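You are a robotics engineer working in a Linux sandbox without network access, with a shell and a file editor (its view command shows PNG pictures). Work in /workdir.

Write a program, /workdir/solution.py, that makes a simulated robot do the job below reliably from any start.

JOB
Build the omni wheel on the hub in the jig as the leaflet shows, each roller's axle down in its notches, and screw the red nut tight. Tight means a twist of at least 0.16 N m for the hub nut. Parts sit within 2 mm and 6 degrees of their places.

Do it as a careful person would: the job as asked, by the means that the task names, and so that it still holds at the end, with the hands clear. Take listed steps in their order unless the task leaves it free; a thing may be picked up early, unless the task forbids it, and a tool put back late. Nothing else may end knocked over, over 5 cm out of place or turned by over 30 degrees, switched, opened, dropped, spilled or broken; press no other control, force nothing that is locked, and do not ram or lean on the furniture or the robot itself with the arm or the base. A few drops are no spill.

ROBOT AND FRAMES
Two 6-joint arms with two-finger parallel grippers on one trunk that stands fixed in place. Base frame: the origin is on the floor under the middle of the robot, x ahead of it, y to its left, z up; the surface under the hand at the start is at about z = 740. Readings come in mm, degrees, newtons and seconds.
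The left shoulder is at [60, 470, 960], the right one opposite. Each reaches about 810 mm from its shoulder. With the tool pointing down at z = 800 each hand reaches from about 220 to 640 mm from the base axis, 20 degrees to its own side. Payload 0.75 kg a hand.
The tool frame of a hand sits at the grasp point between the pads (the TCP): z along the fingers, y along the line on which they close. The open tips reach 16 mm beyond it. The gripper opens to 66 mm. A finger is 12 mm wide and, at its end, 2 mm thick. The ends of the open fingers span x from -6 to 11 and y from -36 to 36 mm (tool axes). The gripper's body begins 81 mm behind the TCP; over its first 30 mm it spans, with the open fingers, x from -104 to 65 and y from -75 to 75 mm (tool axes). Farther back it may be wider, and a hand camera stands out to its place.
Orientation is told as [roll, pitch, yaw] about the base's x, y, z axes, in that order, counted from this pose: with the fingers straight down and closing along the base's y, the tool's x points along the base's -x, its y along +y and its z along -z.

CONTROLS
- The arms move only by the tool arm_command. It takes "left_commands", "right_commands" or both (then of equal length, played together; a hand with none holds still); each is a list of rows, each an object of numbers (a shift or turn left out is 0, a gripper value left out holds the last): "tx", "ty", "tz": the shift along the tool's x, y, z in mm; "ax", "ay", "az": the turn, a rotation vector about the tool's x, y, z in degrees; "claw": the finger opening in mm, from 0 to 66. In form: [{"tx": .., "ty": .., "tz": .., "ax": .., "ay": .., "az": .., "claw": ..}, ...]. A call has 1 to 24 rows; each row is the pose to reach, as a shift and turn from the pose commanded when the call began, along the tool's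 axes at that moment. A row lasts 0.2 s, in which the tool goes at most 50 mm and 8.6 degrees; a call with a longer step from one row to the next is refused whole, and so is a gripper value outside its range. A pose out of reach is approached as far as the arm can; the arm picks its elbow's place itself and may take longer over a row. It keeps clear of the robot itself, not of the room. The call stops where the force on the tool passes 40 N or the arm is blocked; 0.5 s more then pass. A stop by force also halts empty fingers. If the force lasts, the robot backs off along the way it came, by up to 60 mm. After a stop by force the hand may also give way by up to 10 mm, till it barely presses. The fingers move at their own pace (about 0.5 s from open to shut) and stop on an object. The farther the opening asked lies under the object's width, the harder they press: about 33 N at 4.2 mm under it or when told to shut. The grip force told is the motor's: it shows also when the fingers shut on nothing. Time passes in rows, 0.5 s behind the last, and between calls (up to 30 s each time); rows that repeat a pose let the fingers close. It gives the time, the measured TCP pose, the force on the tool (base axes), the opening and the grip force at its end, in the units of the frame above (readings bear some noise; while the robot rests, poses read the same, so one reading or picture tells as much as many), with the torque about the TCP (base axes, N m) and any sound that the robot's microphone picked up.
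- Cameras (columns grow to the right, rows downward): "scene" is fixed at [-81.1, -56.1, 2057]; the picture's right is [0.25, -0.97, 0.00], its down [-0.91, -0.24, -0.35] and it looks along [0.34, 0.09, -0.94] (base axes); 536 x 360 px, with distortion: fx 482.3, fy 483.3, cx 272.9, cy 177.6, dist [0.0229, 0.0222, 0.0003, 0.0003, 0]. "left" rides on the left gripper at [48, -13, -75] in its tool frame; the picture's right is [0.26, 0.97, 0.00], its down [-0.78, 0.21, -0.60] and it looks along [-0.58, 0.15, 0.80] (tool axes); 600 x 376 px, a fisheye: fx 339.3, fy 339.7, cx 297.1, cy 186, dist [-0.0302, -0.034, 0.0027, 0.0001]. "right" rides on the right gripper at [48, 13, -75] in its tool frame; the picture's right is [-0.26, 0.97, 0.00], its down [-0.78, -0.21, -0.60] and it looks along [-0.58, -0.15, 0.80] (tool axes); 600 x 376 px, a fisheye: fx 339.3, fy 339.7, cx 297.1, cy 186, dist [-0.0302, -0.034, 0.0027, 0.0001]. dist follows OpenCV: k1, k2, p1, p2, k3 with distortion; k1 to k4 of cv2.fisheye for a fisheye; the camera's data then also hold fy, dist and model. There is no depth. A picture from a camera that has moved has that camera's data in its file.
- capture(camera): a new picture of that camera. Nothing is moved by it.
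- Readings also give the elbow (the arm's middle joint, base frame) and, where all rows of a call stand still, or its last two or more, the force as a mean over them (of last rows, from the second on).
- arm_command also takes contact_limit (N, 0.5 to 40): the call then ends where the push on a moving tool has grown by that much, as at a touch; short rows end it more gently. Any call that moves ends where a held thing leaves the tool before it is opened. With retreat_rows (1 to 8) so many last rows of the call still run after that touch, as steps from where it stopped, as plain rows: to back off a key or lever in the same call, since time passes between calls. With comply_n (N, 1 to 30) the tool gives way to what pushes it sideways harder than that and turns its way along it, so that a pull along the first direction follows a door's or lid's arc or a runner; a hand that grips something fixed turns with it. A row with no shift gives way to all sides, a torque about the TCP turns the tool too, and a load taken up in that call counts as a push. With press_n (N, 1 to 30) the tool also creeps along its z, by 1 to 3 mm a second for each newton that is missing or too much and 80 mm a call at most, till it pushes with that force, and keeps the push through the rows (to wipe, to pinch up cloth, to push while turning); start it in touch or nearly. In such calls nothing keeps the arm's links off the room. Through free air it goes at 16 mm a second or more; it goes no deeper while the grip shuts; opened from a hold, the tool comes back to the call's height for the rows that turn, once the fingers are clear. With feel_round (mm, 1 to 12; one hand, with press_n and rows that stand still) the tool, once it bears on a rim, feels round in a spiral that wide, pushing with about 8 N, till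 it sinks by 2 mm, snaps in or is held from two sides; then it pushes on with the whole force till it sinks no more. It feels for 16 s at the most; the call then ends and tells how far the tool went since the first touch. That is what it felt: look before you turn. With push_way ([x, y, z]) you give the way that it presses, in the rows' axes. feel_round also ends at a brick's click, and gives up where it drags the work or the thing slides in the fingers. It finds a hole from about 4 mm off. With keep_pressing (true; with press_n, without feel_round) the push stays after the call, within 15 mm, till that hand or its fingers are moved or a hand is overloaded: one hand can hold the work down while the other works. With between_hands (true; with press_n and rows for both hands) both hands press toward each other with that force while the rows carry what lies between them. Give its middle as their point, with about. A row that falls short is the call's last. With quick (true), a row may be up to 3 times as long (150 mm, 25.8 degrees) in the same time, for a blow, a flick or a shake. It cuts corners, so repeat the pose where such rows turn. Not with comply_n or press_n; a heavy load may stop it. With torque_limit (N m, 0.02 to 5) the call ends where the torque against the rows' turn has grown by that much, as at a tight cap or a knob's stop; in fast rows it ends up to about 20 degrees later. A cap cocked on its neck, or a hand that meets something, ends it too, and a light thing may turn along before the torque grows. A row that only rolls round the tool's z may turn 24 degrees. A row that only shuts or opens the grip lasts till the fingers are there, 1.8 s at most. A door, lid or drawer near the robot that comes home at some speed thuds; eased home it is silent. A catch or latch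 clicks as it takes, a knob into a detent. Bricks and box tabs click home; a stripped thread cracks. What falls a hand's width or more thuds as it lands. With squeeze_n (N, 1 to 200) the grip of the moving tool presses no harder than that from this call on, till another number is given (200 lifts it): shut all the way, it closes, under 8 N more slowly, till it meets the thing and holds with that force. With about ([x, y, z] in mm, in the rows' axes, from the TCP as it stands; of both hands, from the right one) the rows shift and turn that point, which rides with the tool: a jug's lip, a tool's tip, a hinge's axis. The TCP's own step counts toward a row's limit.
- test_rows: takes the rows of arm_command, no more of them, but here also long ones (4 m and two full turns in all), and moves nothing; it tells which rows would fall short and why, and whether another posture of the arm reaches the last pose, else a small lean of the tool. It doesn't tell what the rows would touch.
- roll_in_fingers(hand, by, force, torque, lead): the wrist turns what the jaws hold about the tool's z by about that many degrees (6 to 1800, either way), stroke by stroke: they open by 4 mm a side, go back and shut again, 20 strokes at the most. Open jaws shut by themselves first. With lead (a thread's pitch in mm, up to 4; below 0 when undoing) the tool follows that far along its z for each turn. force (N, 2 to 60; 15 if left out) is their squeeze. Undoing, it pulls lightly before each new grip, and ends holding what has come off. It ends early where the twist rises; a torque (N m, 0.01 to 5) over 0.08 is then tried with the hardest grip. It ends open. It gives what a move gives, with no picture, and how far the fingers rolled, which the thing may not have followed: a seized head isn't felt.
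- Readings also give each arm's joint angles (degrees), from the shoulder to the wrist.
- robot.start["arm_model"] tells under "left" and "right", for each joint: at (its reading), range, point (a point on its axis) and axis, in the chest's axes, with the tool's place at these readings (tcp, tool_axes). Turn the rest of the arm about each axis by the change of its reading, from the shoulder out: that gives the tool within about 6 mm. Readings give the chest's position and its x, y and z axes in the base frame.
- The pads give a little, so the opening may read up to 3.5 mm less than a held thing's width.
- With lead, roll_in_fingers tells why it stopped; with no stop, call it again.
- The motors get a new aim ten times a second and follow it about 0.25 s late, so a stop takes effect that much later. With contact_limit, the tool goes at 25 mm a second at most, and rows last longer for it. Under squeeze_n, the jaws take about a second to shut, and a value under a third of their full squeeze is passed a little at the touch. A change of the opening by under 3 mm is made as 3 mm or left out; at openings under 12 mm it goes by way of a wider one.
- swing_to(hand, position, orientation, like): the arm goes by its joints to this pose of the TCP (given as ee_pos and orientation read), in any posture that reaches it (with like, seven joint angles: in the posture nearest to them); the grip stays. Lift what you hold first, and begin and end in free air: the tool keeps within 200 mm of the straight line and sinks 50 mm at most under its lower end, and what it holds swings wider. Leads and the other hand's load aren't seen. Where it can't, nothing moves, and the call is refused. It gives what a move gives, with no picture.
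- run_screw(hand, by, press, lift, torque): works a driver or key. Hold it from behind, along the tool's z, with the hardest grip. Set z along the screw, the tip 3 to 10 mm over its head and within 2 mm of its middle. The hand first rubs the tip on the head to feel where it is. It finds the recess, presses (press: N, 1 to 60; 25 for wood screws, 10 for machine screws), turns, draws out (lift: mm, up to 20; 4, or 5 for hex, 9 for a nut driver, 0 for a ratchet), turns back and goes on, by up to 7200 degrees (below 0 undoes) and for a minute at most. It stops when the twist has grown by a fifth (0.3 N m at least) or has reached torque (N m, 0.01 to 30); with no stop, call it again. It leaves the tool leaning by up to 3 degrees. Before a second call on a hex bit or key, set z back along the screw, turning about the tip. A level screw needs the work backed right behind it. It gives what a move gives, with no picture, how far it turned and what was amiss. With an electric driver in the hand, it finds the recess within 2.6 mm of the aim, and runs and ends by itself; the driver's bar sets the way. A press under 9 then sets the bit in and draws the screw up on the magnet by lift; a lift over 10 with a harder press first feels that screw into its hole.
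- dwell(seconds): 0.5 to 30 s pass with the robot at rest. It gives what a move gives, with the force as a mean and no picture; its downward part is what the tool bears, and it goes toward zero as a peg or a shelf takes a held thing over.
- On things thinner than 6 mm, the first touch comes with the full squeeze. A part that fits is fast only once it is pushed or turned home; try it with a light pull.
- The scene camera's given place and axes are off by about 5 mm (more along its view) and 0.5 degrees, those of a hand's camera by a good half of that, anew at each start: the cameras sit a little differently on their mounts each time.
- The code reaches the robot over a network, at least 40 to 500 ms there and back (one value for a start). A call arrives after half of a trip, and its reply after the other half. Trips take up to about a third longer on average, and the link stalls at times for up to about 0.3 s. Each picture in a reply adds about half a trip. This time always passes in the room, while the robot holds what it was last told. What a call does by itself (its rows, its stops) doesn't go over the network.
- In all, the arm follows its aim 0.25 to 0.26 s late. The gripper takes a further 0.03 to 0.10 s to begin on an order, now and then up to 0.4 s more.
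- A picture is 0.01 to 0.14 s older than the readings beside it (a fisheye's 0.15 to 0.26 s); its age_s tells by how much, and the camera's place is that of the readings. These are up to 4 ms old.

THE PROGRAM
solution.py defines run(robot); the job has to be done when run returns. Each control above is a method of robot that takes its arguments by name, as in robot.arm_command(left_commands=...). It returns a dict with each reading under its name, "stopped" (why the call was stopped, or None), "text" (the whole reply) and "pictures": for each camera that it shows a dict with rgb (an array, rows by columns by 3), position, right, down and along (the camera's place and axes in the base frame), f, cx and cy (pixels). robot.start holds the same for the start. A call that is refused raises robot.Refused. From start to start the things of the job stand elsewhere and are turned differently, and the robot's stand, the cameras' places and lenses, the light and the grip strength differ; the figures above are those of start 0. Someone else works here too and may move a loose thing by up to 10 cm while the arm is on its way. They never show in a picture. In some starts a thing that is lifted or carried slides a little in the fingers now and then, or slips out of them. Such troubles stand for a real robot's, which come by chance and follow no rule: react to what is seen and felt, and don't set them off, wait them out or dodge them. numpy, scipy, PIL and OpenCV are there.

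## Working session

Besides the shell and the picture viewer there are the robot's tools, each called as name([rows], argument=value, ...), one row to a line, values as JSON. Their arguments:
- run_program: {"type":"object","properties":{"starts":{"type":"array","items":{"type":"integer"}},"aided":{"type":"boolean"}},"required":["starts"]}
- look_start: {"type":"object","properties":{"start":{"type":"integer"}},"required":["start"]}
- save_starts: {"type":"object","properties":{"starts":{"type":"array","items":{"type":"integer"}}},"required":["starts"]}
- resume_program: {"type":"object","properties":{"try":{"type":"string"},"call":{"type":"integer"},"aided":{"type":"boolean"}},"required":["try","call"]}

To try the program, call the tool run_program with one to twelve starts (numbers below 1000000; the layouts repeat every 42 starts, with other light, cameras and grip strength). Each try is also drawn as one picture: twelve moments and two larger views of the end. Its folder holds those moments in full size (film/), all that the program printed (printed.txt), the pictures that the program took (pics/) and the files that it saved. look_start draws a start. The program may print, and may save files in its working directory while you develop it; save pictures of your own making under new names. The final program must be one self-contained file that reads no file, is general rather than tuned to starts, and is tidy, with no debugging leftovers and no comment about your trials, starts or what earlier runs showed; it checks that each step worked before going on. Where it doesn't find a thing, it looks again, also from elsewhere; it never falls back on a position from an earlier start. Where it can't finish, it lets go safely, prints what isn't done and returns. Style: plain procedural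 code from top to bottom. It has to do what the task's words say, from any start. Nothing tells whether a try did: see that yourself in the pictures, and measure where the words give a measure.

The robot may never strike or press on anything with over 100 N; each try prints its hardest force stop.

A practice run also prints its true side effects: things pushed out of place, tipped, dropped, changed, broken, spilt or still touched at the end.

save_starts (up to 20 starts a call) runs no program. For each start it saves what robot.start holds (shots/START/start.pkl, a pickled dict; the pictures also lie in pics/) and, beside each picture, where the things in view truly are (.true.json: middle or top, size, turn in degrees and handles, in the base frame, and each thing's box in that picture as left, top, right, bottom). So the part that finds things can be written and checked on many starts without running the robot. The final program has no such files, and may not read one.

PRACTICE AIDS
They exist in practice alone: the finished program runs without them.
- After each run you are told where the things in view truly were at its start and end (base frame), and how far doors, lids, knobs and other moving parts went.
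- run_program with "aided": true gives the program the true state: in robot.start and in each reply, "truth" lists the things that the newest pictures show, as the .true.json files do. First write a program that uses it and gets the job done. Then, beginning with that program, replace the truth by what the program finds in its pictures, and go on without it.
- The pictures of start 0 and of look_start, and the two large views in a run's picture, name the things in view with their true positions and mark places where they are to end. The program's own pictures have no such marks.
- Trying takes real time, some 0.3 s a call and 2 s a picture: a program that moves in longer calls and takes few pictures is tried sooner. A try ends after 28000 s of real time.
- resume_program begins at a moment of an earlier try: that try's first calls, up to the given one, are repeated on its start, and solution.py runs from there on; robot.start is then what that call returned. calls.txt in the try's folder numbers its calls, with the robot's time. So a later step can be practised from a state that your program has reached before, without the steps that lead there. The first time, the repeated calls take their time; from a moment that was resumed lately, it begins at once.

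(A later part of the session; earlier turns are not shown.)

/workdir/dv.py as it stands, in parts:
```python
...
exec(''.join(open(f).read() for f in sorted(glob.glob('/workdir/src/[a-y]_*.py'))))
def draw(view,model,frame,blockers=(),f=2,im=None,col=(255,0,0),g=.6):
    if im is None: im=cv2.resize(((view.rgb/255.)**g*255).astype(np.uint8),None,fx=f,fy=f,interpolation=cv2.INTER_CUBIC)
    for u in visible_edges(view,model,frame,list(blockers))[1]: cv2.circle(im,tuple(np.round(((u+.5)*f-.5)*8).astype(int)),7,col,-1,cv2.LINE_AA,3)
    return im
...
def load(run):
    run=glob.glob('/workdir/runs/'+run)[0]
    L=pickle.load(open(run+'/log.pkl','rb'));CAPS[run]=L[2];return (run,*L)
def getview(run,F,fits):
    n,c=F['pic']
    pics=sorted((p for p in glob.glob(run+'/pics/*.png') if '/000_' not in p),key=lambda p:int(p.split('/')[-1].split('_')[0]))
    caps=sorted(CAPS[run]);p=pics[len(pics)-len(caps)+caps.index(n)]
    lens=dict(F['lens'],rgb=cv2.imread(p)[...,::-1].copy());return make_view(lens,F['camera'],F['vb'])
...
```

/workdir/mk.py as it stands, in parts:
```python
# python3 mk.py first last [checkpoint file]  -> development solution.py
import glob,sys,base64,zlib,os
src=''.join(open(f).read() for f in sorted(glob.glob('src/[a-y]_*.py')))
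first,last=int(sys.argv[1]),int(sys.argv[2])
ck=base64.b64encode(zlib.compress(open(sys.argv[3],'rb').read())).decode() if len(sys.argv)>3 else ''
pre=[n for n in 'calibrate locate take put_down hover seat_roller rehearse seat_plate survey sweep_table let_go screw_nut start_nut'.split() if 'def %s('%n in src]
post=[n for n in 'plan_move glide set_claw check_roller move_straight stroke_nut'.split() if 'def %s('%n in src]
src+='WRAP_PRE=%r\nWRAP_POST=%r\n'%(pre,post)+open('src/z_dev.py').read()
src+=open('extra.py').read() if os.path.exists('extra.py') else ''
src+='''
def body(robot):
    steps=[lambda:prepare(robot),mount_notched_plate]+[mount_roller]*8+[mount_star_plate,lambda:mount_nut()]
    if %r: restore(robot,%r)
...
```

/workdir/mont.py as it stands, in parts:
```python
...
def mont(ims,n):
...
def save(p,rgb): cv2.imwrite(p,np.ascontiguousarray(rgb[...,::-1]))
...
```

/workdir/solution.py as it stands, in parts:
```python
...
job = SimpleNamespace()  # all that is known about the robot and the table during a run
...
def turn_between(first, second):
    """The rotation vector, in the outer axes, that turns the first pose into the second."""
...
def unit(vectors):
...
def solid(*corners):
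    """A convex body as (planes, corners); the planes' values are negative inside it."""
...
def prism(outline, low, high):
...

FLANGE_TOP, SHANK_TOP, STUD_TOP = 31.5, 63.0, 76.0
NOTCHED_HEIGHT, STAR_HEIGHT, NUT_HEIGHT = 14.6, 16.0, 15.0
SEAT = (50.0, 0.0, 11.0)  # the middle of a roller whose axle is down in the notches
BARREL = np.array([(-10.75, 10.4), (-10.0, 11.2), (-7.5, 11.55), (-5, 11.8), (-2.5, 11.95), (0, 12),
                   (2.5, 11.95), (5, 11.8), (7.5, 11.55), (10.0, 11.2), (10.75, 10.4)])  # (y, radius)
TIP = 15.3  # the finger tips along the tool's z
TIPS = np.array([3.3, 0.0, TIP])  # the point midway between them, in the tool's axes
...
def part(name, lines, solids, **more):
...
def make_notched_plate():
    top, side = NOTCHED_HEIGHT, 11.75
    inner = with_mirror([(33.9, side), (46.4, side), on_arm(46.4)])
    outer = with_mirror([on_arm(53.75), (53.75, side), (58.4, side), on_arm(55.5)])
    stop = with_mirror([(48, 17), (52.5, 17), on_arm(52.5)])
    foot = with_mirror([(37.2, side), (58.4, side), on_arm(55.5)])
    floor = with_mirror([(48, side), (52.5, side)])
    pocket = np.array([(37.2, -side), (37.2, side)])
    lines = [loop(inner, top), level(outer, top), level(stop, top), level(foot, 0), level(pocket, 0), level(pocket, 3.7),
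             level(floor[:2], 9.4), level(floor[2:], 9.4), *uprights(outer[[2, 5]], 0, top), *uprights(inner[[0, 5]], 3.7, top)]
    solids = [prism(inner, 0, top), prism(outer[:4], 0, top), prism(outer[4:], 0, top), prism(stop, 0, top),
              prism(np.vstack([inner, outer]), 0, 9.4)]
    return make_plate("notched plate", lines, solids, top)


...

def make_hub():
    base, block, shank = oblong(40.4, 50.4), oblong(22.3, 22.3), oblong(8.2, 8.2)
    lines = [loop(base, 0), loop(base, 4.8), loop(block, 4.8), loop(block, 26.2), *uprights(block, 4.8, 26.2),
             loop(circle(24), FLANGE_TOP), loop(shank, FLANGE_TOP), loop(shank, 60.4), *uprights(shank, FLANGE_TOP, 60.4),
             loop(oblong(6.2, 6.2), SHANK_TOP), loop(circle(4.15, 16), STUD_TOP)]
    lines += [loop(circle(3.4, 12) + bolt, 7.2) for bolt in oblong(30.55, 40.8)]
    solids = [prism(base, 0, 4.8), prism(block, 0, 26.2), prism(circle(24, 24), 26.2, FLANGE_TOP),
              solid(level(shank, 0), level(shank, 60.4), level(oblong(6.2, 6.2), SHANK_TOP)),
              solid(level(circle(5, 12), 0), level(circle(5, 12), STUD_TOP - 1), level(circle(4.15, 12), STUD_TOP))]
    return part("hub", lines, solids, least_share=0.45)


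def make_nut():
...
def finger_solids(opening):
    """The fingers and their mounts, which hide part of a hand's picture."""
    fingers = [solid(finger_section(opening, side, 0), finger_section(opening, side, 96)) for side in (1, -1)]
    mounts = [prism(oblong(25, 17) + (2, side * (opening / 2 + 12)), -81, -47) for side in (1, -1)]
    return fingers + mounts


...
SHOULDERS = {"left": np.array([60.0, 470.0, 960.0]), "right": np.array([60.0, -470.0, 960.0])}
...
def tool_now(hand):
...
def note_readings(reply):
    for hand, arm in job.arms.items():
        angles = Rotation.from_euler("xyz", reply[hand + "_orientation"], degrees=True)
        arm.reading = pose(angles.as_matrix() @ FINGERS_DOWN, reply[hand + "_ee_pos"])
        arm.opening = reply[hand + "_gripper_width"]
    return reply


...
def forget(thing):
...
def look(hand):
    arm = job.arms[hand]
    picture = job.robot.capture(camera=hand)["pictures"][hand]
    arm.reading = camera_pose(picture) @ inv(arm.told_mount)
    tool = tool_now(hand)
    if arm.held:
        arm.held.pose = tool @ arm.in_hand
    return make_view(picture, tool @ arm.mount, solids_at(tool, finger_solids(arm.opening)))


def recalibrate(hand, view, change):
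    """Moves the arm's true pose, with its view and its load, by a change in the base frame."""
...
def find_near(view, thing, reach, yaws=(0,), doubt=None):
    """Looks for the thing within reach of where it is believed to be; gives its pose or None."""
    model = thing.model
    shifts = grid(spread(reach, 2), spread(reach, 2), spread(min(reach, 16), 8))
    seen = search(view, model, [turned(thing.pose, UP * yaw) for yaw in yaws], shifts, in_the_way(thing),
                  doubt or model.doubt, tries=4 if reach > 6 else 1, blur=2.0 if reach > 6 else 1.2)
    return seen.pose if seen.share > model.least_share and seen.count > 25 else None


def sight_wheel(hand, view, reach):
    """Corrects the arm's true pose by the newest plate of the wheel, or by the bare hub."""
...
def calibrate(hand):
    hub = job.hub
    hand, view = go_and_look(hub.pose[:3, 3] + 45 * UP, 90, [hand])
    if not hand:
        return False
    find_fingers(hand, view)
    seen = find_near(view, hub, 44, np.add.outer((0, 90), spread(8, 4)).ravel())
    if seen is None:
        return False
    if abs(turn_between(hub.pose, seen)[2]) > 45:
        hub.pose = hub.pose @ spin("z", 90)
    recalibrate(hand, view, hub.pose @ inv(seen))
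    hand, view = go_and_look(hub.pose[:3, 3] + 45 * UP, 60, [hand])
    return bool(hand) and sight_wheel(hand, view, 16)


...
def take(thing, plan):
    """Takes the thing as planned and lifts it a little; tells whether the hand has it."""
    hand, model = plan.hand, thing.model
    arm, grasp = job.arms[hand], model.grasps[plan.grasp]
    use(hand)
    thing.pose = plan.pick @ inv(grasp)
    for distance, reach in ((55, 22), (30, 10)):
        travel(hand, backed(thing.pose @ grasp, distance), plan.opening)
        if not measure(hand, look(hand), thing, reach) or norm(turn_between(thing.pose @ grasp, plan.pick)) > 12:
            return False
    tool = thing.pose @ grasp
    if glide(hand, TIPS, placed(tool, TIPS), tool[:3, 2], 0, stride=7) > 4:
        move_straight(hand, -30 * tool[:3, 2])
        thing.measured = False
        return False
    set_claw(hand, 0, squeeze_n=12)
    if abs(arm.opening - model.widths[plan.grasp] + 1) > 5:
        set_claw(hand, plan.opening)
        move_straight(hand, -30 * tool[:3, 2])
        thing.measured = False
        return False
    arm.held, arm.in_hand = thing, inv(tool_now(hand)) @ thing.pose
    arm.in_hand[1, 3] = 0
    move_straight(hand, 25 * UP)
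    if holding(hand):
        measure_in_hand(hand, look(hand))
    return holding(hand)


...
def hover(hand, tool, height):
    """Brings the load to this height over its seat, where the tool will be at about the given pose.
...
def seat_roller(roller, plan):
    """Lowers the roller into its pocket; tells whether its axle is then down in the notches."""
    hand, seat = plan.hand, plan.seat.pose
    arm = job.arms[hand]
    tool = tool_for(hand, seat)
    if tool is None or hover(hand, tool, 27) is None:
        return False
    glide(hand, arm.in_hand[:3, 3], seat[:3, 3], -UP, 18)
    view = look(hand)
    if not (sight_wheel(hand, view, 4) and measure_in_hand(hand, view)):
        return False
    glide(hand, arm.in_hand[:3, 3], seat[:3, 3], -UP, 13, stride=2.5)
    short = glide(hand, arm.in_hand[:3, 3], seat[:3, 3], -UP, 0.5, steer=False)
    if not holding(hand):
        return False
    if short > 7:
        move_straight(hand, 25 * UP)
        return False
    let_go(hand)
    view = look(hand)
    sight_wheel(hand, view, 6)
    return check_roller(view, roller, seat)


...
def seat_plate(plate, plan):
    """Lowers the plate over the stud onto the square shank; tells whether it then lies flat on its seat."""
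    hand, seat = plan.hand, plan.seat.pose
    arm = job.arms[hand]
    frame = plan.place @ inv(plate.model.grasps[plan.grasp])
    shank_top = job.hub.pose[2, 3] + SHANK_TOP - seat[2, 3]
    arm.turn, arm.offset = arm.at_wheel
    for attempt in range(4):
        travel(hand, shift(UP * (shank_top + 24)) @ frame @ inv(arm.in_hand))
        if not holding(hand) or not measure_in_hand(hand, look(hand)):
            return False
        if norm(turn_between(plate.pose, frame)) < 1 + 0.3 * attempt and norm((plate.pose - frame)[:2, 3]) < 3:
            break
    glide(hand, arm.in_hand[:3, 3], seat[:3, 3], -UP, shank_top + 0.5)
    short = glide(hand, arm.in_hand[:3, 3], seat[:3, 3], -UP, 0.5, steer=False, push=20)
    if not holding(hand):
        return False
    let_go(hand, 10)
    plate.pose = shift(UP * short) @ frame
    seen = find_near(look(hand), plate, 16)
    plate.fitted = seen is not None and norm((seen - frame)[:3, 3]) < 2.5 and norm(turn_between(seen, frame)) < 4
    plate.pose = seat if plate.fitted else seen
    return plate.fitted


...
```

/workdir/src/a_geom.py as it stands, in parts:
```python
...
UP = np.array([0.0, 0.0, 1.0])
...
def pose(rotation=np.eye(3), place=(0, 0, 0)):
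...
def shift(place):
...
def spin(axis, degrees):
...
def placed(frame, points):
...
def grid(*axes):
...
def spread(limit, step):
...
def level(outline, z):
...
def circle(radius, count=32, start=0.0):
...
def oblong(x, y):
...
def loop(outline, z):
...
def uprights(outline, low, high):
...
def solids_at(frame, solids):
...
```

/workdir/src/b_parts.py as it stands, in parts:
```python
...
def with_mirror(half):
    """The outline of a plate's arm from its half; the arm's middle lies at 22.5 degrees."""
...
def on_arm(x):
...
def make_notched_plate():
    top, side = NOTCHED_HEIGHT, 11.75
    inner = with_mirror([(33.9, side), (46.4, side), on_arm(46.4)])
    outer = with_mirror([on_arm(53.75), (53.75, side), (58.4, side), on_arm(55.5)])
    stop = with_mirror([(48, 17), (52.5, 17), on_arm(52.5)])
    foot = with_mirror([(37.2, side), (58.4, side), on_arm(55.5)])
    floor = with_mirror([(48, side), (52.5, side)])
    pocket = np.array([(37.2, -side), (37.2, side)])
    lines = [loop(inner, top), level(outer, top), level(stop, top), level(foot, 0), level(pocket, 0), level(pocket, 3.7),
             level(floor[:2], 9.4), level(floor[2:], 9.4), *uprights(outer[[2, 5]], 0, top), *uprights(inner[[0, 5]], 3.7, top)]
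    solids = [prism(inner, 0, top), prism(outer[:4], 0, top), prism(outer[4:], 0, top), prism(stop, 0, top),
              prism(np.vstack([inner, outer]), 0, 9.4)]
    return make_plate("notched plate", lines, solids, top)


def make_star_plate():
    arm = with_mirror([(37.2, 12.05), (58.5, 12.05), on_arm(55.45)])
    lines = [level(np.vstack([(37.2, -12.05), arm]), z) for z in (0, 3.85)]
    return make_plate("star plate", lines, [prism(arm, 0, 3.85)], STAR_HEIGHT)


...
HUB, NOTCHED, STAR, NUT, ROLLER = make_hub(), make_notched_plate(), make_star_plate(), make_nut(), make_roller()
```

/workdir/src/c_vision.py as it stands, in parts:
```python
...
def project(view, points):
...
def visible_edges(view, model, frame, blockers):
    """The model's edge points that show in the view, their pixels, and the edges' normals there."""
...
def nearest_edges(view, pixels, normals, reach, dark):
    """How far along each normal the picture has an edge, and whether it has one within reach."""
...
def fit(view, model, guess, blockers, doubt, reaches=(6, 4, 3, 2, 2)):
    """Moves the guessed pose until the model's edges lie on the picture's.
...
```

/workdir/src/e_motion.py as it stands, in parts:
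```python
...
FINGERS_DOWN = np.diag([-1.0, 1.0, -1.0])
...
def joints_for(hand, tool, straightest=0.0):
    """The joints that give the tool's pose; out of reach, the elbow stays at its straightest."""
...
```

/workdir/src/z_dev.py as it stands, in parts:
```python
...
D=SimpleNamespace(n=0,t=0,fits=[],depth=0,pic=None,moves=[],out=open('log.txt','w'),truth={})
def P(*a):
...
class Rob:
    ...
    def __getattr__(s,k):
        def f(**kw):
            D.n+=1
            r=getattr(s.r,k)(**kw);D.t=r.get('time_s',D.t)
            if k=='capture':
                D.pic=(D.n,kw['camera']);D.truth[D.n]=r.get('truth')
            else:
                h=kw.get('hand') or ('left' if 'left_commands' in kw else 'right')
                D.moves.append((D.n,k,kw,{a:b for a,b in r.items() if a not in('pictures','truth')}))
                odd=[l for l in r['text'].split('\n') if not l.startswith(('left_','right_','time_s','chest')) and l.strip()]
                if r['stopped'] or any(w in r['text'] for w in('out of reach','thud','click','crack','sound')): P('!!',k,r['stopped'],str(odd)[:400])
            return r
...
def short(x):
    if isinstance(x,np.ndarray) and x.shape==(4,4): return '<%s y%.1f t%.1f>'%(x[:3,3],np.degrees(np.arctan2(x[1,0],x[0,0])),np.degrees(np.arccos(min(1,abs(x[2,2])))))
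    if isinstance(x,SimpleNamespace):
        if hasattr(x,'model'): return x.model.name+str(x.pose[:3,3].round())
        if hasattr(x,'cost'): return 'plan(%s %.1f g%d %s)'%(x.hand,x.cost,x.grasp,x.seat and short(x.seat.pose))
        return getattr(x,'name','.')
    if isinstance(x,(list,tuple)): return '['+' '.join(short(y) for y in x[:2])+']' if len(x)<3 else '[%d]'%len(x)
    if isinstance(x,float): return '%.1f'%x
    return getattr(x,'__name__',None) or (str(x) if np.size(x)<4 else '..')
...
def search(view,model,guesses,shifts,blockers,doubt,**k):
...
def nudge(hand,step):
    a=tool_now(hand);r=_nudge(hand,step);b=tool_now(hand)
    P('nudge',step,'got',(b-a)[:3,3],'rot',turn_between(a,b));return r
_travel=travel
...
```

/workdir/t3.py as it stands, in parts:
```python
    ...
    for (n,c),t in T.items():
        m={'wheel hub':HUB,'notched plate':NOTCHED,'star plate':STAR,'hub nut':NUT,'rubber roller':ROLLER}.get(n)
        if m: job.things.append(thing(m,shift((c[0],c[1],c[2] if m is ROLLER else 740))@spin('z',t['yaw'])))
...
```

View /workdir/v/a.png

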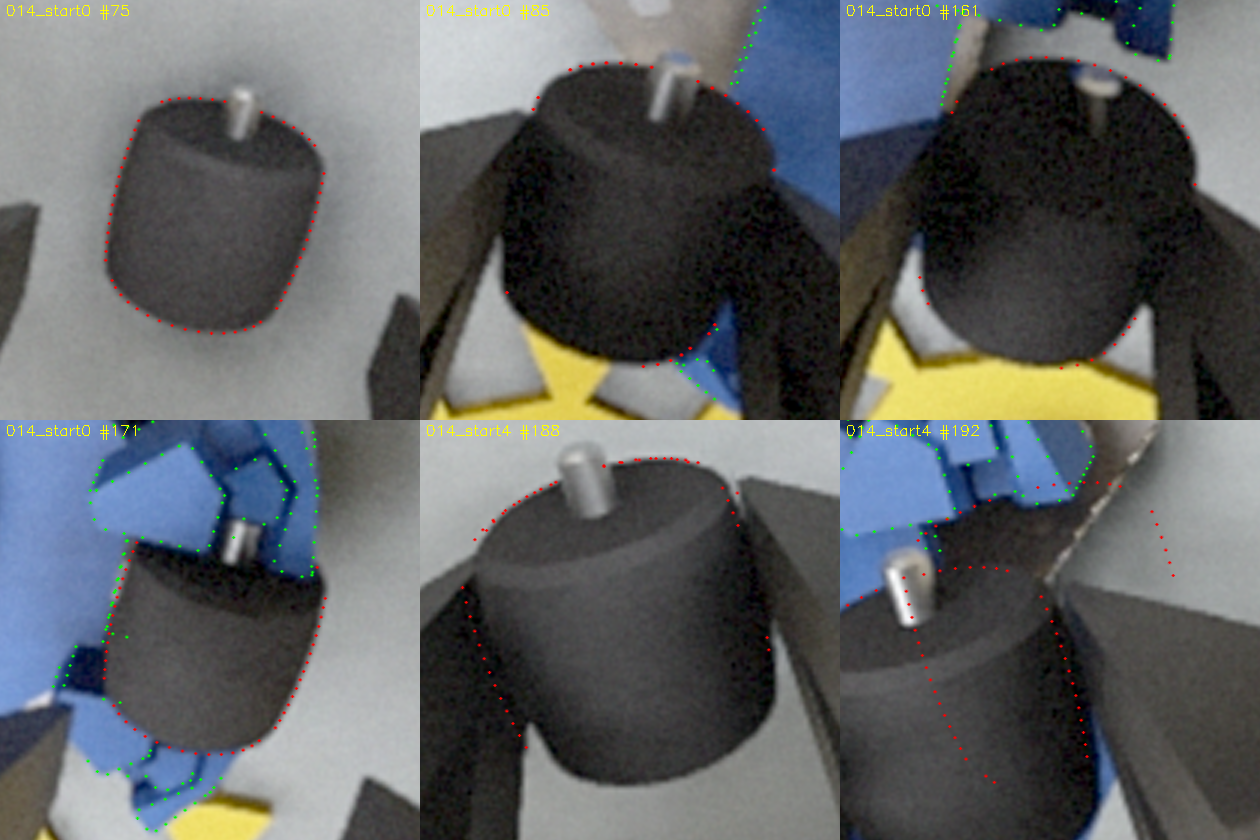

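```bash
cd /workdir; cat >> dv.py <<'E'
def replay(run):
    """yields (n,hand,aim,reading,kw,reply)"""
    run,f,moves,t=load(run);aims={};out=[]
    for n,k,kw,r in moves:
        h=kw.get('hand') or ('left' if 'left_commands' in kw else 'right')
        rd=pose(Rotation.from_euler('xyz',r[h+'_orientation'],degrees=True).as_matrix()@FINGERS_DOWN,r[h+'_ee_pos'])
        if k=='swing_to': aims[h]=pose(Rotation.from_euler('xyz',kw['orientation'],degrees=True).as_matrix()@FINGERS_DOWN,kw['position'])
        elif k=='arm_command' and h in aims:
            w=kw[h+'_commands'][-1];aims[h]=aims[h]@pose(Rotation.from_rotvec([w['ax'],w['ay'],w['az']],degrees=True).as_matrix(),[w['tx'],w['ty'],w['tz']])
        if h in aims: out.append((n,h,aims[h],rd,kw,r))
    return out
def table(run,a,b):
    last=None
    for n,h,aim,rd,kw,r in replay(run):
        if a<=n<=b:
            ja,jr=joints_for(h,aim),joints_for(h,rd)
            if last: print(n,len(kw.get(h+'_commands',[])),'dAim',(aim-last[0])[:3,3].round(1),'dRd',(rd-last[1])[:3,3].round(1),'dja',(ja-last[2])[[0,1,2,4]],'djr',(jr-last[3])[[0,1,2,4]],'off',(jr-ja)[[0,1,2,4]],'Fz',r[h+'_force'][2])
            else: print(h,jr)
            last=aim,rd,ja,jr
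E
python3 -c "
from dv import *
table('014_start4',178,186);table('014_start4',41,57);table('014_start0',45,54);table('014_start0',84,93);table('014_start0',158,170)
"
```

```text
right [23.58 62.73 48.52 -1.92 68.97  4.37]
180 1 dAim [ 0.3  2.1 -7. ] dRd [-1.3  1.3 -8.6] dja [ 0.18  0.9  -0.34 -0.55] djr [ 0.17  0.88  0.02 -0.6 ] off [-0.09  0.24  1.21  0.03] Fz 1.9
181 1 dAim [ 2.3 -1.3 -7. ] dRd [ 1.3  0.5 -7.6] dja [-0.22  1.02 -0.59 -0.44] djr [-0.01  1.13 -0.68 -0.35] off [0.12 0.35 1.12 0.12] Fz 3.4
182 1 dAim [ 0.7  0.  -7. ] dRd [ 1.3  0.5 -7.1] dja [-0.03  0.81 -0.17 -0.64] djr [-0.    0.94 -0.42 -0.62] off [0.14 0.48 0.87 0.14] Fz 3.1
183 1 dAim [-0.3 -0.3 -5.6] dRd [ 1.7  1.  -1.9] dja [-0.02  0.45  0.26 -0.71] djr [ 0.04  0.24 -0.09 -0.65] off [0.2  0.28 0.51 0.2 ] Fz 3.2
184 1 dAim [-1.6 -1.1 -3.7] dRd [ 1.3 -0.3 -1.7] dja [-0.04 -0.07  0.91 -0.84] djr [-0.08  0.18 -0.   -0.47] off [ 0.16  0.53 -0.4   0.57] Fz 2.9
185 1 dAim [-2.5 -0.9 -2. ] dRd [-4.3 -2.2 -7.4] dja [ 0.02 -0.41  1.24 -0.83] djr [-0.04  0.06  1.44 -0.99] off [ 0.1   1.   -0.21  0.4 ] Fz 0.6
186 1 dAim [-0. -0.  0.] dRd [ 0.3 -0.1 -0.4] dja [-0. -0.  0. -0.] djr [-0.09  0.    0.08 -0.2 ] off [ 0.01  1.   -0.13  0.2 ] Fz 2.6
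right [38.35 48.7  65.16 -0.09 69.95 12.45]
43 1 dAim [ 0.   0.3 -3.5] dRd [ 0.6  0.6 -2.8] dja [ 0.02  0.32  0.14 -0.46] djr [ 0.03  0.26  0.09 -0.55] off [-0.24 -0.02  0.83 -0.26] Fz 3.9
44 1 dAim [-0.5 -0.1 -3.5] dRd [-0.2  0.9 -2.4] dja [ 0.02  0.21  0.35 -0.56] djr [ 0.1   0.21  0.1  -0.41] off [-0.16 -0.01  0.58 -0.11] Fz 4.1
45 1 dAim [ 0.7 -2.1 -3.5] dRd [-0.2  0.1 -4. ] dja [-0.24  0.15  0.45 -0.6 ] djr [ 0.03  0.26  0.35 -0.71] off [ 0.11  0.1   0.49 -0.22] Fz 2.9
46 1 dAim [-0.2 -0.9 -3.5] dRd [-0.3 -0.4 -3.6] dja [-0.06  0.17  0.42 -0.59] djr [-0.01  0.23  0.34 -0.57] off [ 0.16  0.16  0.4  -0.2 ] Fz 3.4
47 1 dAim [-0.  -0.6 -3.5] dRd [-0.7 -1.  -4.3] dja [-0.05  0.24  0.29 -0.53] djr [-0.05  0.24  0.48 -0.62] off [ 0.16  0.15  0.59 -0.28] Fz 4.8
48 1 dAim [ 0.5  0.1 -3.3] dRd [ 0.  -0.9 -4.4] dja [-0.02  0.38 -0.01 -0.36] djr [-0.11  0.49  0.03 -0.23] off [ 0.08  0.27  0.63 -0.14] Fz 3.2
49 1 dAim [ 0.   0.  -3.5] dRd [ 0.1  0.4 -3.3] dja [ 0.    0.32  0.15 -0.47] djr [ 0.03  0.37  0.02 -0.38] off [ 0.11  0.32  0.5  -0.06] Fz 3.4
50 1 dAim [ 0.  -0.  -3.5] dRd [ 0.   0.5 -2.9] dja [-0.    0.32  0.14 -0.46] djr [ 0.05  0.27  0.12 -0.48] off [ 0.16  0.26  0.47 -0.08] Fz 4.7
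51 1 dAim [ 0.   0.  -3.5] dRd [-0.5 -0.7 -5.9] dja [ 0.    0.33  0.13 -0.46] djr [-0.01  0.62  0.11 -0.42] off [ 0.15  0.55  0.45 -0.03] Fz 1.3
52 1 dAim [ 0.   0.  -3.5] dRd [ 0.4  0.6 -1.2] dja [-0.    0.33  0.12 -0.46] djr [ 0.03  0.18 -0.08 -0.19] off [0.19 0.4  0.25 0.23] Fz 4.1
53 1 dAim [ 0.   0.  -3.5] dRd [ 0.  -0.5 -4.7] dja [ 0.    0.34  0.12 -0.45] djr [-0.01  0.48  0.1  -0.47] off [0.17 0.54 0.23 0.21] Fz 3.4
54 1 dAim [ 0.   0.  -3.5] dRd [-0.3 -0.1 -2.9] dja [-0.    0.34  0.11 -0.45] djr [ 0.02  0.24  0.18 -0.42] off [0.19 0.44 0.31 0.25] Fz 3.1
55 1 dAim [ 0.   0.  -3.5] dRd [ 0.4  0.4 -3.5] dja [ 0.    0.35  0.1  -0.45] djr [ 0.01  0.45 -0.11 -0.35] off [0.19 0.54 0.1  0.34] Fz 3.5
56 1 dAim [ 0.   0.  -3.5] dRd [-0.1  0.  -2.6] dja [ 0.    0.35  0.09 -0.44] djr [-0.    0.31 -0.03 -0.19] off [ 0.19  0.51 -0.02  0.6 ] Fz 5.1
57 1 dAim [ 0.   0.  -3.4] dRd [ 0.2  0.1 -0.3] dja [-0.    0.35  0.08 -0.43] djr [ 0.    0.01  0.05 -0.15] off [ 0.19  0.17 -0.05  0.88] Fz 9.7
right [52.69 65.69 33.05 -0.52 66.36 16.84]
47 1 dAim [-0.5  0.7 -3.5] dRd [-1.2  2.  -1.9] dja [ 0.08  0.28  0.14 -0.41] djr [ 0.23  0.29 -0.18 -0.2 ] off [-0.16  0.14  0.68 -0.01] Fz 3.2
48 1 dAim [ 2.  -2.  -3.5] dRd [-0.8 -1.1 -7. ] dja [-0.28  0.06  0.56 -0.62] djr [ 0.01  0.17  0.98 -0.93] off [ 0.13  0.25  1.1  -0.32] Fz 1.1
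49 1 dAim [ 0.9  0.2 -3.5] dRd [-0.3  0.1 -2.4] dja [-0.06  0.42 -0.14 -0.28] djr [ 0.02  0.21  0.04 -0.15] off [ 0.22  0.04  1.28 -0.19] Fz 2.3
50 1 dAim [ 1.2  0.1 -3.5] dRd [ 0.1 -0.1 -6.2] dja [-0.09  0.46 -0.22 -0.24] djr [-0.02  0.71 -0.23 -0.16] off [ 0.29  0.29  1.27 -0.11] Fz 0.8
51 1 dAim [ 1.1  0.2 -2.4] dRd [ 1.6  0.1 -1.1] dja [-0.08  0.44 -0.4  -0.04] djr [-0.1   0.21 -0.17 -0.23] off [ 0.26  0.06  1.5  -0.3 ] Fz 1.9
52 1 dAim [-0.   0.1 -1.3] dRd [ 0.1  0.  -2.2] dja [ 0.01  0.11  0.04 -0.15] djr [-0.02  0.26 -0.1  -0.06] off [ 0.23  0.22  1.35 -0.22] Fz 1.2
53 1 dAim [ 0.   0.  -3.5] dRd [ 0.2  0.5 -2.4] dja [ 0.    0.21  0.28 -0.48] djr [ 0.    0.43 -0.4   0.06] off [0.24 0.45 0.68 0.32] Fz 2.6
54 1 dAim [-0.  -0.  -3.5] dRd [0.8 0.7 0. ] dja [ 0.    0.21  0.26 -0.47] djr [-0.01 -0.09  0.25 -0.57] off [0.22 0.14 0.67 0.23] Fz 7.0
left [-55.03  68.4   29.52   2.84  78.82 -10.18]
86 4 dAim [-1.2  2.  -8.8] dRd [ -1.3   3.5 -13.7] dja [ 0.03 -1.07  3.81 -3.34] djr [-0.01 -0.79  4.23 -3.71] off [-0.04  0.61  0.61 -0.3 ] Fz 2.5
88 4 dAim [-0.1 -0.   0.1] dRd [-1.9  1.4 -2.5] dja [ 0.02 -0.09  0.15 -0.13] djr [ 0.02 -0.16  0.78 -0.27] off [-0.05  0.54  1.24 -0.43] Fz 0.8
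90 4 dAim [ 0.1  0.2 -0. ] dRd [ 0.9 -0.9  4.6] dja [ 0.02  0.07 -0.13  0.14] djr [ 0.01 -0.23 -0.43  0.36] off [-0.06  0.24  0.94 -0.21] Fz 2.7
92 4 dAim [-0.2  0.2 -0.1] dRd [ 0.7 -0.8  1.5] dja [-0.   -0.2   0.4  -0.31] djr [-0.   -0.08 -0.11 -0.1 ] off [-0.06  0.35  0.42  0.01] Fz 3.2
left [-43.09  70.29  30.03  -8.79  70.69  50.53]
160 1 dAim [-0.3 -1.9 -3.2] dRd [ 0.1 -0.2 -4.9] dja [-0.15  0.62 -0.6  -0.04] djr [-0.01  0.76 -0.59  0.11] off [ 0.14  0.03  1.79 -0.27] Fz 1.7
162 1 dAim [-0.2  0.  -2.5] dRd [ 1.  -0.6 -1.7] dja [-0.02  0.08  0.33 -0.4 ] djr [ 0.03  0.37 -0.39 -0.12] off [0.18 0.32 1.07 0.02] Fz 2.0
163 1 dAim [-0.2 -0.4 -1.4] dRd [ 0.1 -0.2 -1.7] dja [-0.05  0.14 -0.   -0.14] djr [-0.01  0.18 -0.03 -0.17] off [ 0.21  0.36  1.05 -0.01] Fz 2.3
164 1 dAim [-0.  -0.  -3.5] dRd [ 0.3 -0.5 -2.2] dja [-0.    0.23  0.23 -0.45] djr [-0.01  0.19  0.06 -0.39] off [0.2  0.33 0.88 0.04] Fz 3.5
165 1 dAim [ 0.  -0.  -3.5] dRd [ 1.2 -1.1 -0.9] dja [ 0.    0.24  0.21 -0.44] djr [-0.02  0.05  0.12 -0.67] off [ 0.18  0.14  0.8  -0.19] Fz 3.5
166 1 dAim [ 0.  -0.  -3.5] dRd [ 0.3  0.  -3.2] dja [ 0.    0.25  0.19 -0.43] djr [ 0.02  0.15  0.35 -0.63] off [ 0.21  0.04  0.95 -0.38] Fz 4.0
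167 1 dAim [ 0.  -0.  -3.5] dRd [-0.9 -0.2 -3.6] dja [ 0.    0.26  0.17 -0.42] djr [-0.05  0.37 -0.06 -0.09] off [ 0.16  0.16  0.72 -0.05] Fz 3.7
168 1 dAim [ 0.  -0.  -2.3] dRd [ 0.3 -0.1 -1.8] dja [ 0.    0.17  0.11 -0.28] djr [ 0.01  0.08  0.22 -0.43] off [ 0.17  0.06  0.84 -0.2 ] Fz 5.1
169 1 dAim [ 0. -0. -0.] dRd [-0.5 -0.4 -0.1] dja [0. 0. 0. 0.] djr [-0.01 -0.01  0.05 -0.03] off [ 0.16  0.05  0.88 -0.23] Fz 0.3
170 5 dAim [ 3.8  3.8 51.8] dRd [-0.4  3.1 30.6] dja [ 0.52 -5.65  1.36  2.22] djr [ 0.21 -3.7   1.44  1.72] off [-0.15  2.    0.96 -0.73] Fz -3.6
```

```bash
cd /workdir; cat > e12.py <<'E'
from dv import *
from scipy.optimize import least_squares
def hubm(p):
    bx,by,bh,bl,blh,sh,shh,ch,st,box,boy,bor,boz,fr,fz,stz,shz=p
    base,block,shank=oblong(bx,by),oblong(bl,bl),oblong(sh,sh)
    lines=[loop(base,0),loop(base,bh),loop(block,bh),loop(block,blh),*uprights(block,bh,blh),loop(circle(fr),fz),loop(shank,fz),loop(shank,shh),*uprights(shank,fz,shh),loop(oblong(ch,ch),shz),loop(circle(st,16),stz)]
    lines+=[loop(circle(bor,12)+b,boz) for b in oblong(box,boy)]
    return lines
def plm(p):
    top,side,i0,i1,o0,o1,o2,pk,fl,boss,hole,dz=p
    inner = with_mirror([(i0, side), (i1, side), on_arm(i1)])
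    outer = with_mirror([on_arm(o0), (o0, side), (o1, side), on_arm(o2)])
    stop = with_mirror([(48, 17), (52.5, 17), on_arm(52.5)])
    foot = with_mirror([(pk, side), (o1, side), on_arm(o2)])
    floor = with_mirror([(48, side), (52.5, side)])
    pocket = np.array([(pk, -side), (pk, side)])
    lines = [loop(inner, top), level(outer, top), level(stop, top), level(foot, 0), level(pocket, 0), level(pocket, dz),
             level(floor[:2], fl), level(floor[2:], fl), *uprights(outer[[2, 5]], 0, top), *uprights(inner[[0, 5]], dz, top)]
    return [placed(t,l) for t in spin('z',np.arange(0,360,45)) for l in lines]+[loop(circle(boss),top),loop(circle(boss),dz),loop(oblong(hole,hole),top)]
def refine(model,mk,p0,names,views,fixed):
    p0=np.array(p0,float);L0=mk(p0);st=np.vstack([l[:-1] for l in L0]);sp=np.vstack([np.diff(l,axis=0) for l in L0]);cn=np.maximum(1,np.round(norm(sp,axis=1)/2)).astype(int)
    wh=np.repeat(np.arange(len(st)),cn);shs=np.concatenate([(np.arange(c)+.5)/c for c in cn])
    def pts(p):
        L=mk(p);return np.vstack([l[:-1] for l in L])[wh]+shs[:,None]*np.vstack([np.diff(l,axis=0) for l in L])[wh]
    P0=pts(p0);dP=np.stack([pts(p0+e)-P0 for e in np.eye(len(p0))],-1);A=np.diag([1e7 if n in fixed else 1. for n in names]);b=np.zeros(len(p0))
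    for v,F in views:
        Q,px,nr=visible_edges(v,model,F['pose'],F['blockers']);idx=norm(Q[:,None]-P0,axis=2).argmin(1);off,found=nearest_edges(v,px,nr,2,False)
        res=lambda X:((project(v,X)-px)*nr).sum(1)/.01
        Jp=np.stack([res(placed(F['pose'],Q+.01*dP[idx,:,k])) for k in range(len(p0))],1)
        Jx=np.stack([res(placed(F['pose']@pose(Rotation.from_rotvec(.01*a[3:],degrees=True).as_matrix(),.01*a[:3]),Q)) for a in np.eye(6)],1)
        w=np.sqrt(found/(1+(off/.8)**2))[:,None];Jp,Jx,o=Jp*w,Jx*w,off*w[:,0];N=np.eye(len(o))-Jx@np.linalg.pinv(Jx);A=A+Jp.T@N@Jp;b=b+Jp.T@N@o
    d=np.linalg.solve(A,b);print(' '.join('%s %.2f>%.2f'%x for x in zip(names,p0,p0+d)))
H=[];Pl=[]
for run in ('014_start0','014_start4','014_start8'):
    run,fits,_,_=load(run)
    for F in fits:
        if F['model']=='hub' and F['count']>200: H.append((getview(run,F,fits),F))
        if F['model']=='notched plate' and len(Pl)<70 and F['pic'][0]<100: Pl.append((getview(run,F,fits),F))
print(len(H),len(Pl))
refine(HUB,hubm,[40.4,50.4,4.8,22.3,26.2,8.2,60.4,6.2,4.15,30.55,40.8,3.4,7.2,24,31.5,76,63],'bx by bh bl blh sh shh ch st box boy bor boz fr fz stz shz'.split(),H,('bx','fz'))
refine(NOTCHED,plm,[14.6,11.75,33.9,46.4,53.75,58.4,55.5,37.2,9.4,17,8.15,3.7],'top side i0 i1 o0 o1 o2 pk fl boss hole dz'.split(),Pl,('o1',))
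for run,ks in (('014_start8',(72,81,83,85,87)),('014_start4',(72,74,76,78,80,122,124)),('014_start0',(65,85,87,171))):
    run,fits,_,_=load(run);hub=[F for F in fits if F['model']=='hub'][-1]['guess']
    for k in ks:
        F=[F for F in fits if F['pic'][0]==k][0];v=getview(run,F,fits)
        pl=search(v,NOTCHED,[hub@shift(UP*33)],grid(spread(4,2),spread(4,2),spread(4,2)),solids_at(hub,HUB.solids),(9,9,9,5,5,5))
        h=fit(v,HUB,pl.pose@shift(UP*-33),solids_at(pl.pose,NOTCHED.solids),(1,1,9,.01,.01,2))
        print(k,pl.count,h.count,round(h.share,2),(inv(h.pose)@pl.pose)[:3,3])
E
OMP_NUM_THREADS=1 python3 e12.py
```

```text
18 31
bx 40.40>40.40 by 50.40>50.41 bh 4.80>4.68 bl 22.30>22.29 blh 26.20>26.27 sh 8.20>8.20 shh 60.40>60.66 ch 6.20>6.19 st 4.15>4.10 box 30.55>30.58 boy 40.80>40.82 bor 3.40>3.36 boz 7.20>6.90 fr 24.00>23.99 fz 31.50>31.50 stz 76.00>76.33 shz 63.00>63.30
top 14.60>14.71 side 11.75>11.75 i0 33.90>33.93 i1 46.40>46.31 o0 53.75>53.72 o1 58.40>58.40 o2 55.50>55.51 pk 37.20>37.21 fl 9.40>9.89 boss 17.00>17.04 hole 8.15>8.18 dz 3.70>3.72
72 575 141 0.81 [ 0.48  0.02 34.75]
81 636 130 0.78 [-0.49  0.76 34.71]
83 603 119 0.84 [-0.47  0.7  34.12]
85 612 123 0.83 [-0.36  0.63 34.08]
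87 573 122 0.85 [-0.42  0.69 33.87]
72 511 93 0.76 [-0.83  0.18 34.36]
74 602 119 0.8 [-0.76 -0.   35.18]
76 591 108 0.8 [-0.88  0.09 34.5 ]
78 562 113 0.81 [-0.82  0.11 34.69]
80 527 103 0.81 [-0.97  0.05 34.24]
122 621 112 0.75 [-0.69  0.17 35.14]
124 592 109 0.8 [-0.75  0.21 34.33]
65 481 79 0.82 [-0.4  -0.11 32.57]
85 547 105 0.74 [-0.25  0.11 32.45]
87 517 85 0.64 [-0.32  0.24 32.45]
171 331 75 0.82 [ 0.42  0.72 33.  ]
```

```bash
cd /workdir; cat > e13.py <<'E'
from dv import *
from scipy.optimize import least_squares
NM={'wheel hub':HUB,'notched plate':NOTCHED,'star plate':STAR,'hub nut':NUT,'rubber roller':ROLLER}
obs=[];cams=[]
for run in sys.argv[1:]:
    run,fits,_,T=load(run);hub=[F for F in fits if F['model']=='hub'][0]['guess']
    th=[t for n in T if T[n] for t in T[n] if t['name']=='wheel hub'][0];off=np.r_[hub[:2,3]-th['centre'][:2],0];done=set()
    for F in fits:
        n=F['pic'][0]
        if n in done or F['model']=='fingers' or n>140 or F['share']<.7: continue
        done.add(n);v=getview(run,F,fits);o=[]
        for t in T[n]:
            m=NM.get(t['name'])
            if not m or t['foot_top_z'][0]>749.5 or t['foot_top_z'][0]<739.5: continue
            c=np.array(t['centre']);c[2]=(t['foot_top_z'][0]+12 if m is ROLLER else 740)
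            if norm(c-v.camera[:3,3])>260: continue
            r=search(v,m,[shift(c+off)@spin('z',t['yaw']+90*(m is HUB))],grid(spread(14,2),spread(14,2),spread(8,8)),[],m.doubt)
            if r.share>.75 and r.count>{'roller':55,'nut':40}.get(m.name,200): o.append((m.name,r.pose[:3,3]-v.camera[:3,3],c))
        if len(o)>=2: obs+=[(len(cams),*x) for x in o];cams.append(v.camera[:3,3]-off)
names=[m.name for m in NM.values()];print(len(cams),{n:sum(o[1]==n for o in obs) for n in names})
def res(x):
    C=x[5:].reshape(-1,6)
    return np.r_[np.concatenate([cams[k]+C[k,:3]+Rotation.from_rotvec(C[k,3:],degrees=True).apply(p/(1+x[names.index(n)]/100))-c for k,n,p,c in obs])/.6,(C[:,3:]/(.7,.7,2)).ravel(),x[:5]/10]
r=least_squares(res,np.zeros(5+6*len(cams)),loss='soft_l1');print(dict(zip(names,r.x[:5].round(2))),np.sqrt(np.diag(inv(r.jac.T@r.jac)))[:5],np.std(r.fun[:3*len(obs)])*.6)
E
for r in 014_start0 014_start4 014_start8; do OMP_NUM_THREADS=1 python3 e13.py $r; done
```

```text
8 {'hub': 4, 'notched plate': 2, 'star plate': 5, 'nut': 2, 'roller': 7}
{'hub': np.float64(1.19), 'notched plate': np.float64(-0.91), 'star plate': np.float64(-0.52), 'nut': np.float64(-0.63), 'roller': np.float64(1.92)} [0.33 1.55 0.28 0.29 0.23] 0.11348900199635523
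11 {'hub': 4, 'notched plate': 1, 'star plate': 7, 'nut': 0, 'roller': 12}
{'hub': np.float64(1.62), 'notched plate': np.float64(1.05), 'star plate': np.float64(-0.2), 'nut': np.float64(-0.0), 'roller': np.float64(0.42)} [ 0.59  1.37  0.23 10.    0.23] 0.9105489284333164
9 {'hub': 1, 'notched plate': 0, 'star plate': 0, 'nut': 1, 'roller': 17}
{'hub': np.float64(2.07), 'notched plate': np.float64(-0.0), 'star plate': np.float64(0.0), 'nut': np.float64(-1.68), 'roller': np.float64(1.54)} [ 1.17 10.   10.    0.69  0.28] 0.15726185412726565
```

```bash
cd /workdir; python3 -c "
from dv import *
ims=[]
for run,k in (('014_start4',188),('014_start0',85),('014_start0',45),('014_start0',75)):
    run,fits,_,_=load(run);F=[F for F in fits if F['pic'][0]==k][0];v=getview(run,F,fits);im=((v.rgb/255)**.5*255).astype(np.uint8)
    for _,c in v.blockers:
        for a in c:
            for b in c:
                cv2.polylines(im,[(project(v,np.linspace(a,b,12))).astype(np.int32)],False,(0,255,0),1) if ((abs((inv(v.camera)[:3,:3]@(a-b)))>0).all() and (norm(a-b)<51 and (abs(norm(a-b)-34)<.1 or abs(norm(a-b)-50)<.1))) else 0
    ims.append(im)
save('v/a.png',mont(ims,2))
"
```

```text
(no output)
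```

View /workdir/v/a.png

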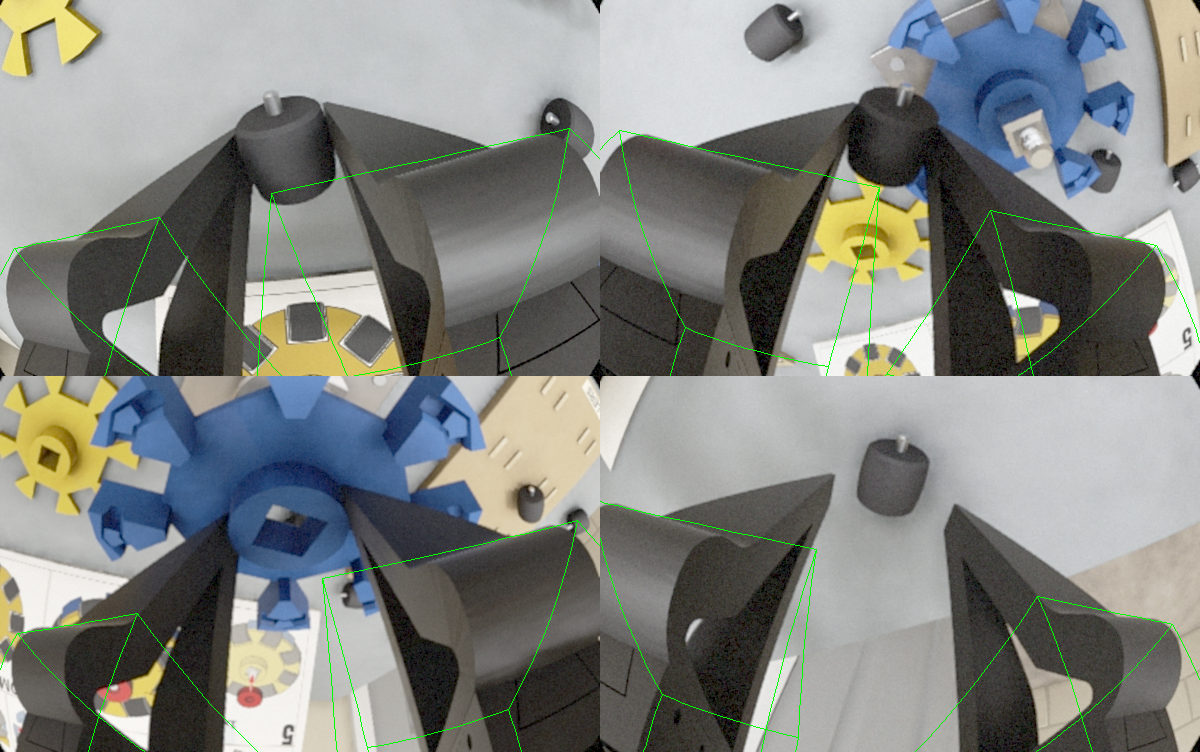

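```bash
cd /workdir; cat > ed.py <<'E'
def sub(f,old,new,count=1):
    f='/workdir/src/'+[x for x in __import__('os').listdir('/workdir/src') if x.startswith(f+'_')][0];s=open(f).read()
    assert old in s,(f,old);open(f,'w').write(s.replace(old,new) if count==0 else s.replace(old,new,count))
def fn(f,name,new):
    import re
    f='/workdir/src/'+[x for x in __import__('os').listdir('/workdir/src') if x.startswith(f+'_')][0];s=open(f).read()
    a=s.index('def %s('%name);m=re.search(r'\n\n\n(?=\S)|\n\n\n?\Z',s[a:]);b=a+m.start()
    open(f,'w').write(s[:a]+new.strip('\n')+s[b:] if new.strip() else s[:a]+s[a+m.end():])
E
python3 - <<'E'
from ed import *
sub('b','FLANGE_TOP, SHANK_TOP, STUD_TOP = 31.5, 63.0, 76.0','FLANGE_TOP, SHANK_TOP, STUD_TOP = 31.2, 62.5, 75.4')
fn('b','make_hub','''
def make_hub():
    base, block, shank, chamfer = oblong(39.8, 49.65), oblong(21.95, 21.95), oblong(8.05, 8.05), oblong(6.1, 6.1)
    lines = [loop(base, 0), loop(base, 4.7), loop(block, 4.7), loop(block, 26), *uprights(block, 4.7, 26),
             loop(circle(23.65), FLANGE_TOP), loop(shank, FLANGE_TOP), loop(shank, 59.9), *uprights(shank, FLANGE_TOP, 59.9),
             loop(chamfer, SHANK_TOP), loop(circle(4.05, 16), STUD_TOP)]
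    lines += [loop(circle(3.3, 12) + bolt, 6.9) for bolt in oblong(30.1, 40.2)]
    solids = [prism(base, 0, 4.7), prism(block, 0, 26), prism(circle(23.65, 24), 26, FLANGE_TOP),
              solid(level(shank, 0), level(shank, 59.9), level(chamfer, SHANK_TOP)),
              solid(level(circle(5, 12), 0), level(circle(5, 12), STUD_TOP - 1), level(circle(4.05, 12), STUD_TOP))]
    return part("hub", lines, solids, least_share=0.45)
''')
sub('b','prism(oblong(25, 17) + (2, side * (opening / 2 + 12)), -81, -47)','prism(oblong(25, 12) + (2, side * (opening / 2 + 18)), -81, -47)')
sub('b','level(floor[:2], 9.4), level(floor[2:], 9.4)','level(floor[:2], 9.8), level(floor[2:], 9.8)')
sub('b','''BARREL = np.array([(-10.75, 10.4), (-10.0, 11.2), (-7.5, 11.55), (-5, 11.8), (-2.5, 11.95), (0, 12),
                   (2.5, 11.95), (5, 11.8), (7.5, 11.55), (10.0, 11.2), (10.75, 10.4)])''','''BARREL = np.array([(-10.6, 10.25), (-9.85, 11.05), (-7.5, 11.4), (-5, 11.65), (-2.5, 11.8), (0, 11.85),
                   (2.5, 11.8), (5, 11.65), (7.5, 11.4), (9.85, 11.05), (10.6, 10.25)])''')
sub('g','seen.count > 25','seen.count > 18')
sub('g','solids_at(tool, finger_solids(arm.opening)))\n\n\ndef recal','solids_at(tool, finger_solids(arm.opening + 3 * bool(arm.held))))\n\n\ndef recal')
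sub('e','        arm.opening = reply[hand + "_gripper_width"]','        arm.opening, arm.force = reply[hand + "_gripper_width"], np.array(reply[hand + "_force"])')
fn('e','glide','''
def glide(hand, point, goal, way, until, stride=3.5, steer=0.6, push=6):
    """Steps a point of the tool along the way toward its goal, until it is that far short of it.

    Each step corrects the drift across the way, toward and away from the shoulder only gently, as
    the elbow jumps when it reverses. A point that is held up is pushed with some newtons and then
    relieved. The result is how far short it ended.
    """
    arm = job.arms[hand]
    outward = unit((goal - SHOULDERS[hand]) * (1, 1, 0))
    lag, free = 0.0, min(arm.force[2], 5)
    for _ in range(30):
        here = placed(tool_now(hand), point)
        short = (goal - here) @ way
        if short < until + 0.8 or lag > 1.5 * push or lag > 3 and arm.force[2] > free + push:
            break
        step = min(stride, short - until)
        across = steer * (goal - here - short * way)
        across -= (across @ outward - np.clip(across @ outward, -0.3 * step, 0.3 * step)) * outward
        if not nudge(hand, step * way + across):
            return float((goal - placed(tool_now(hand), point)) @ way)
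        lag = max(0.0, lag + step + (here - placed(tool_now(hand), point)) @ way)
    if lag > 4:
        nudge(hand, -lag * way)
    return float((goal - placed(tool_now(hand), point)) @ way)
''')
sub('h','''    if glide(hand, TIPS, placed(tool, TIPS), tool[:3, 2], 0, stride=7) > 4:''','''    glide(hand, TIPS, placed(tool, TIPS), tool[:3, 2], 6, stride=6)
    if abs(glide(hand, TIPS, placed(tool, TIPS), tool[:3, 2], 0.3, stride=3, steer=0.3)) > 3:''')
sub('h','steer=False, push=20','steer=0, push=14')
sub('h','steer=False','steer=0')
sub('h','hover(hand, tool, 27)','hover(hand, tool, 31)')
sub('h','-UP, 18)','-UP, 21)')
sub('h','-UP, 13, stride=2.5)','-UP, 14, stride=2.5)')
sub('h','norm((seen - frame)[:3, 3]) < 2.5 and norm(turn_between(seen, frame)) < 4','norm((seen - frame)[:3, 3]) < 3.5 and norm(turn_between(seen, frame)[:2]) < 2.5')
sub('h','''    plate.pose = seat if plate.fitted else seen
''','''    if seen is None:
        forget(plate)
    plate.pose = seat if plate.fitted else seen
''')
s=open('src/z_dev.py').read()
s=s.replace("str(x.pose[:3,3].round())","(str(x.pose[:3,3].round()) if x.pose is not None else '')").replace("startswith(('left_','right_','time_s','chest'))","startswith(('left','right','time_s','chest','stop'))")
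s=s.replace("P('nudge',step,'got',(b-a)[:3,3],'rot',turn_between(a,b));return r","P('nudge',step,'got',(b-a)[:3,3],'F',job.arms[hand].force[2],'off',(inv(D.seat)@b@job.arms[hand].in_hand)[:3,3] if getattr(D,'seat',None) is not None and job.arms[hand].held else '');return r")
open('src/z_dev.py','w').write(s)
E
cat > extra.py <<'E'
_sr=seat_roller
def seat_roller(roller,plan):
    D.seat=plan.seat.pose
    try: return _sr(roller,plan)
    finally: D.seat=None
_lg=let_go
def let_go(hand,*a):
    arm=job.arms[hand]
    if getattr(D,'seat',None) is not None:
        v=look(hand);sight_wheel(hand,v,4);e=inv(D.seat)@arm.held.pose
        P('RELEASE',e[:3,3],'axle',np.degrees(e[[0,2],1]),'inhand',arm.in_hand[:3,3])
    return _lg(hand,*a)
E
python3 mk.py 0 11; python3 -c "
import os;os.chdir('/tmp');exec(open('/workdir/solution.py').read())"
```

```text
(no output)
```

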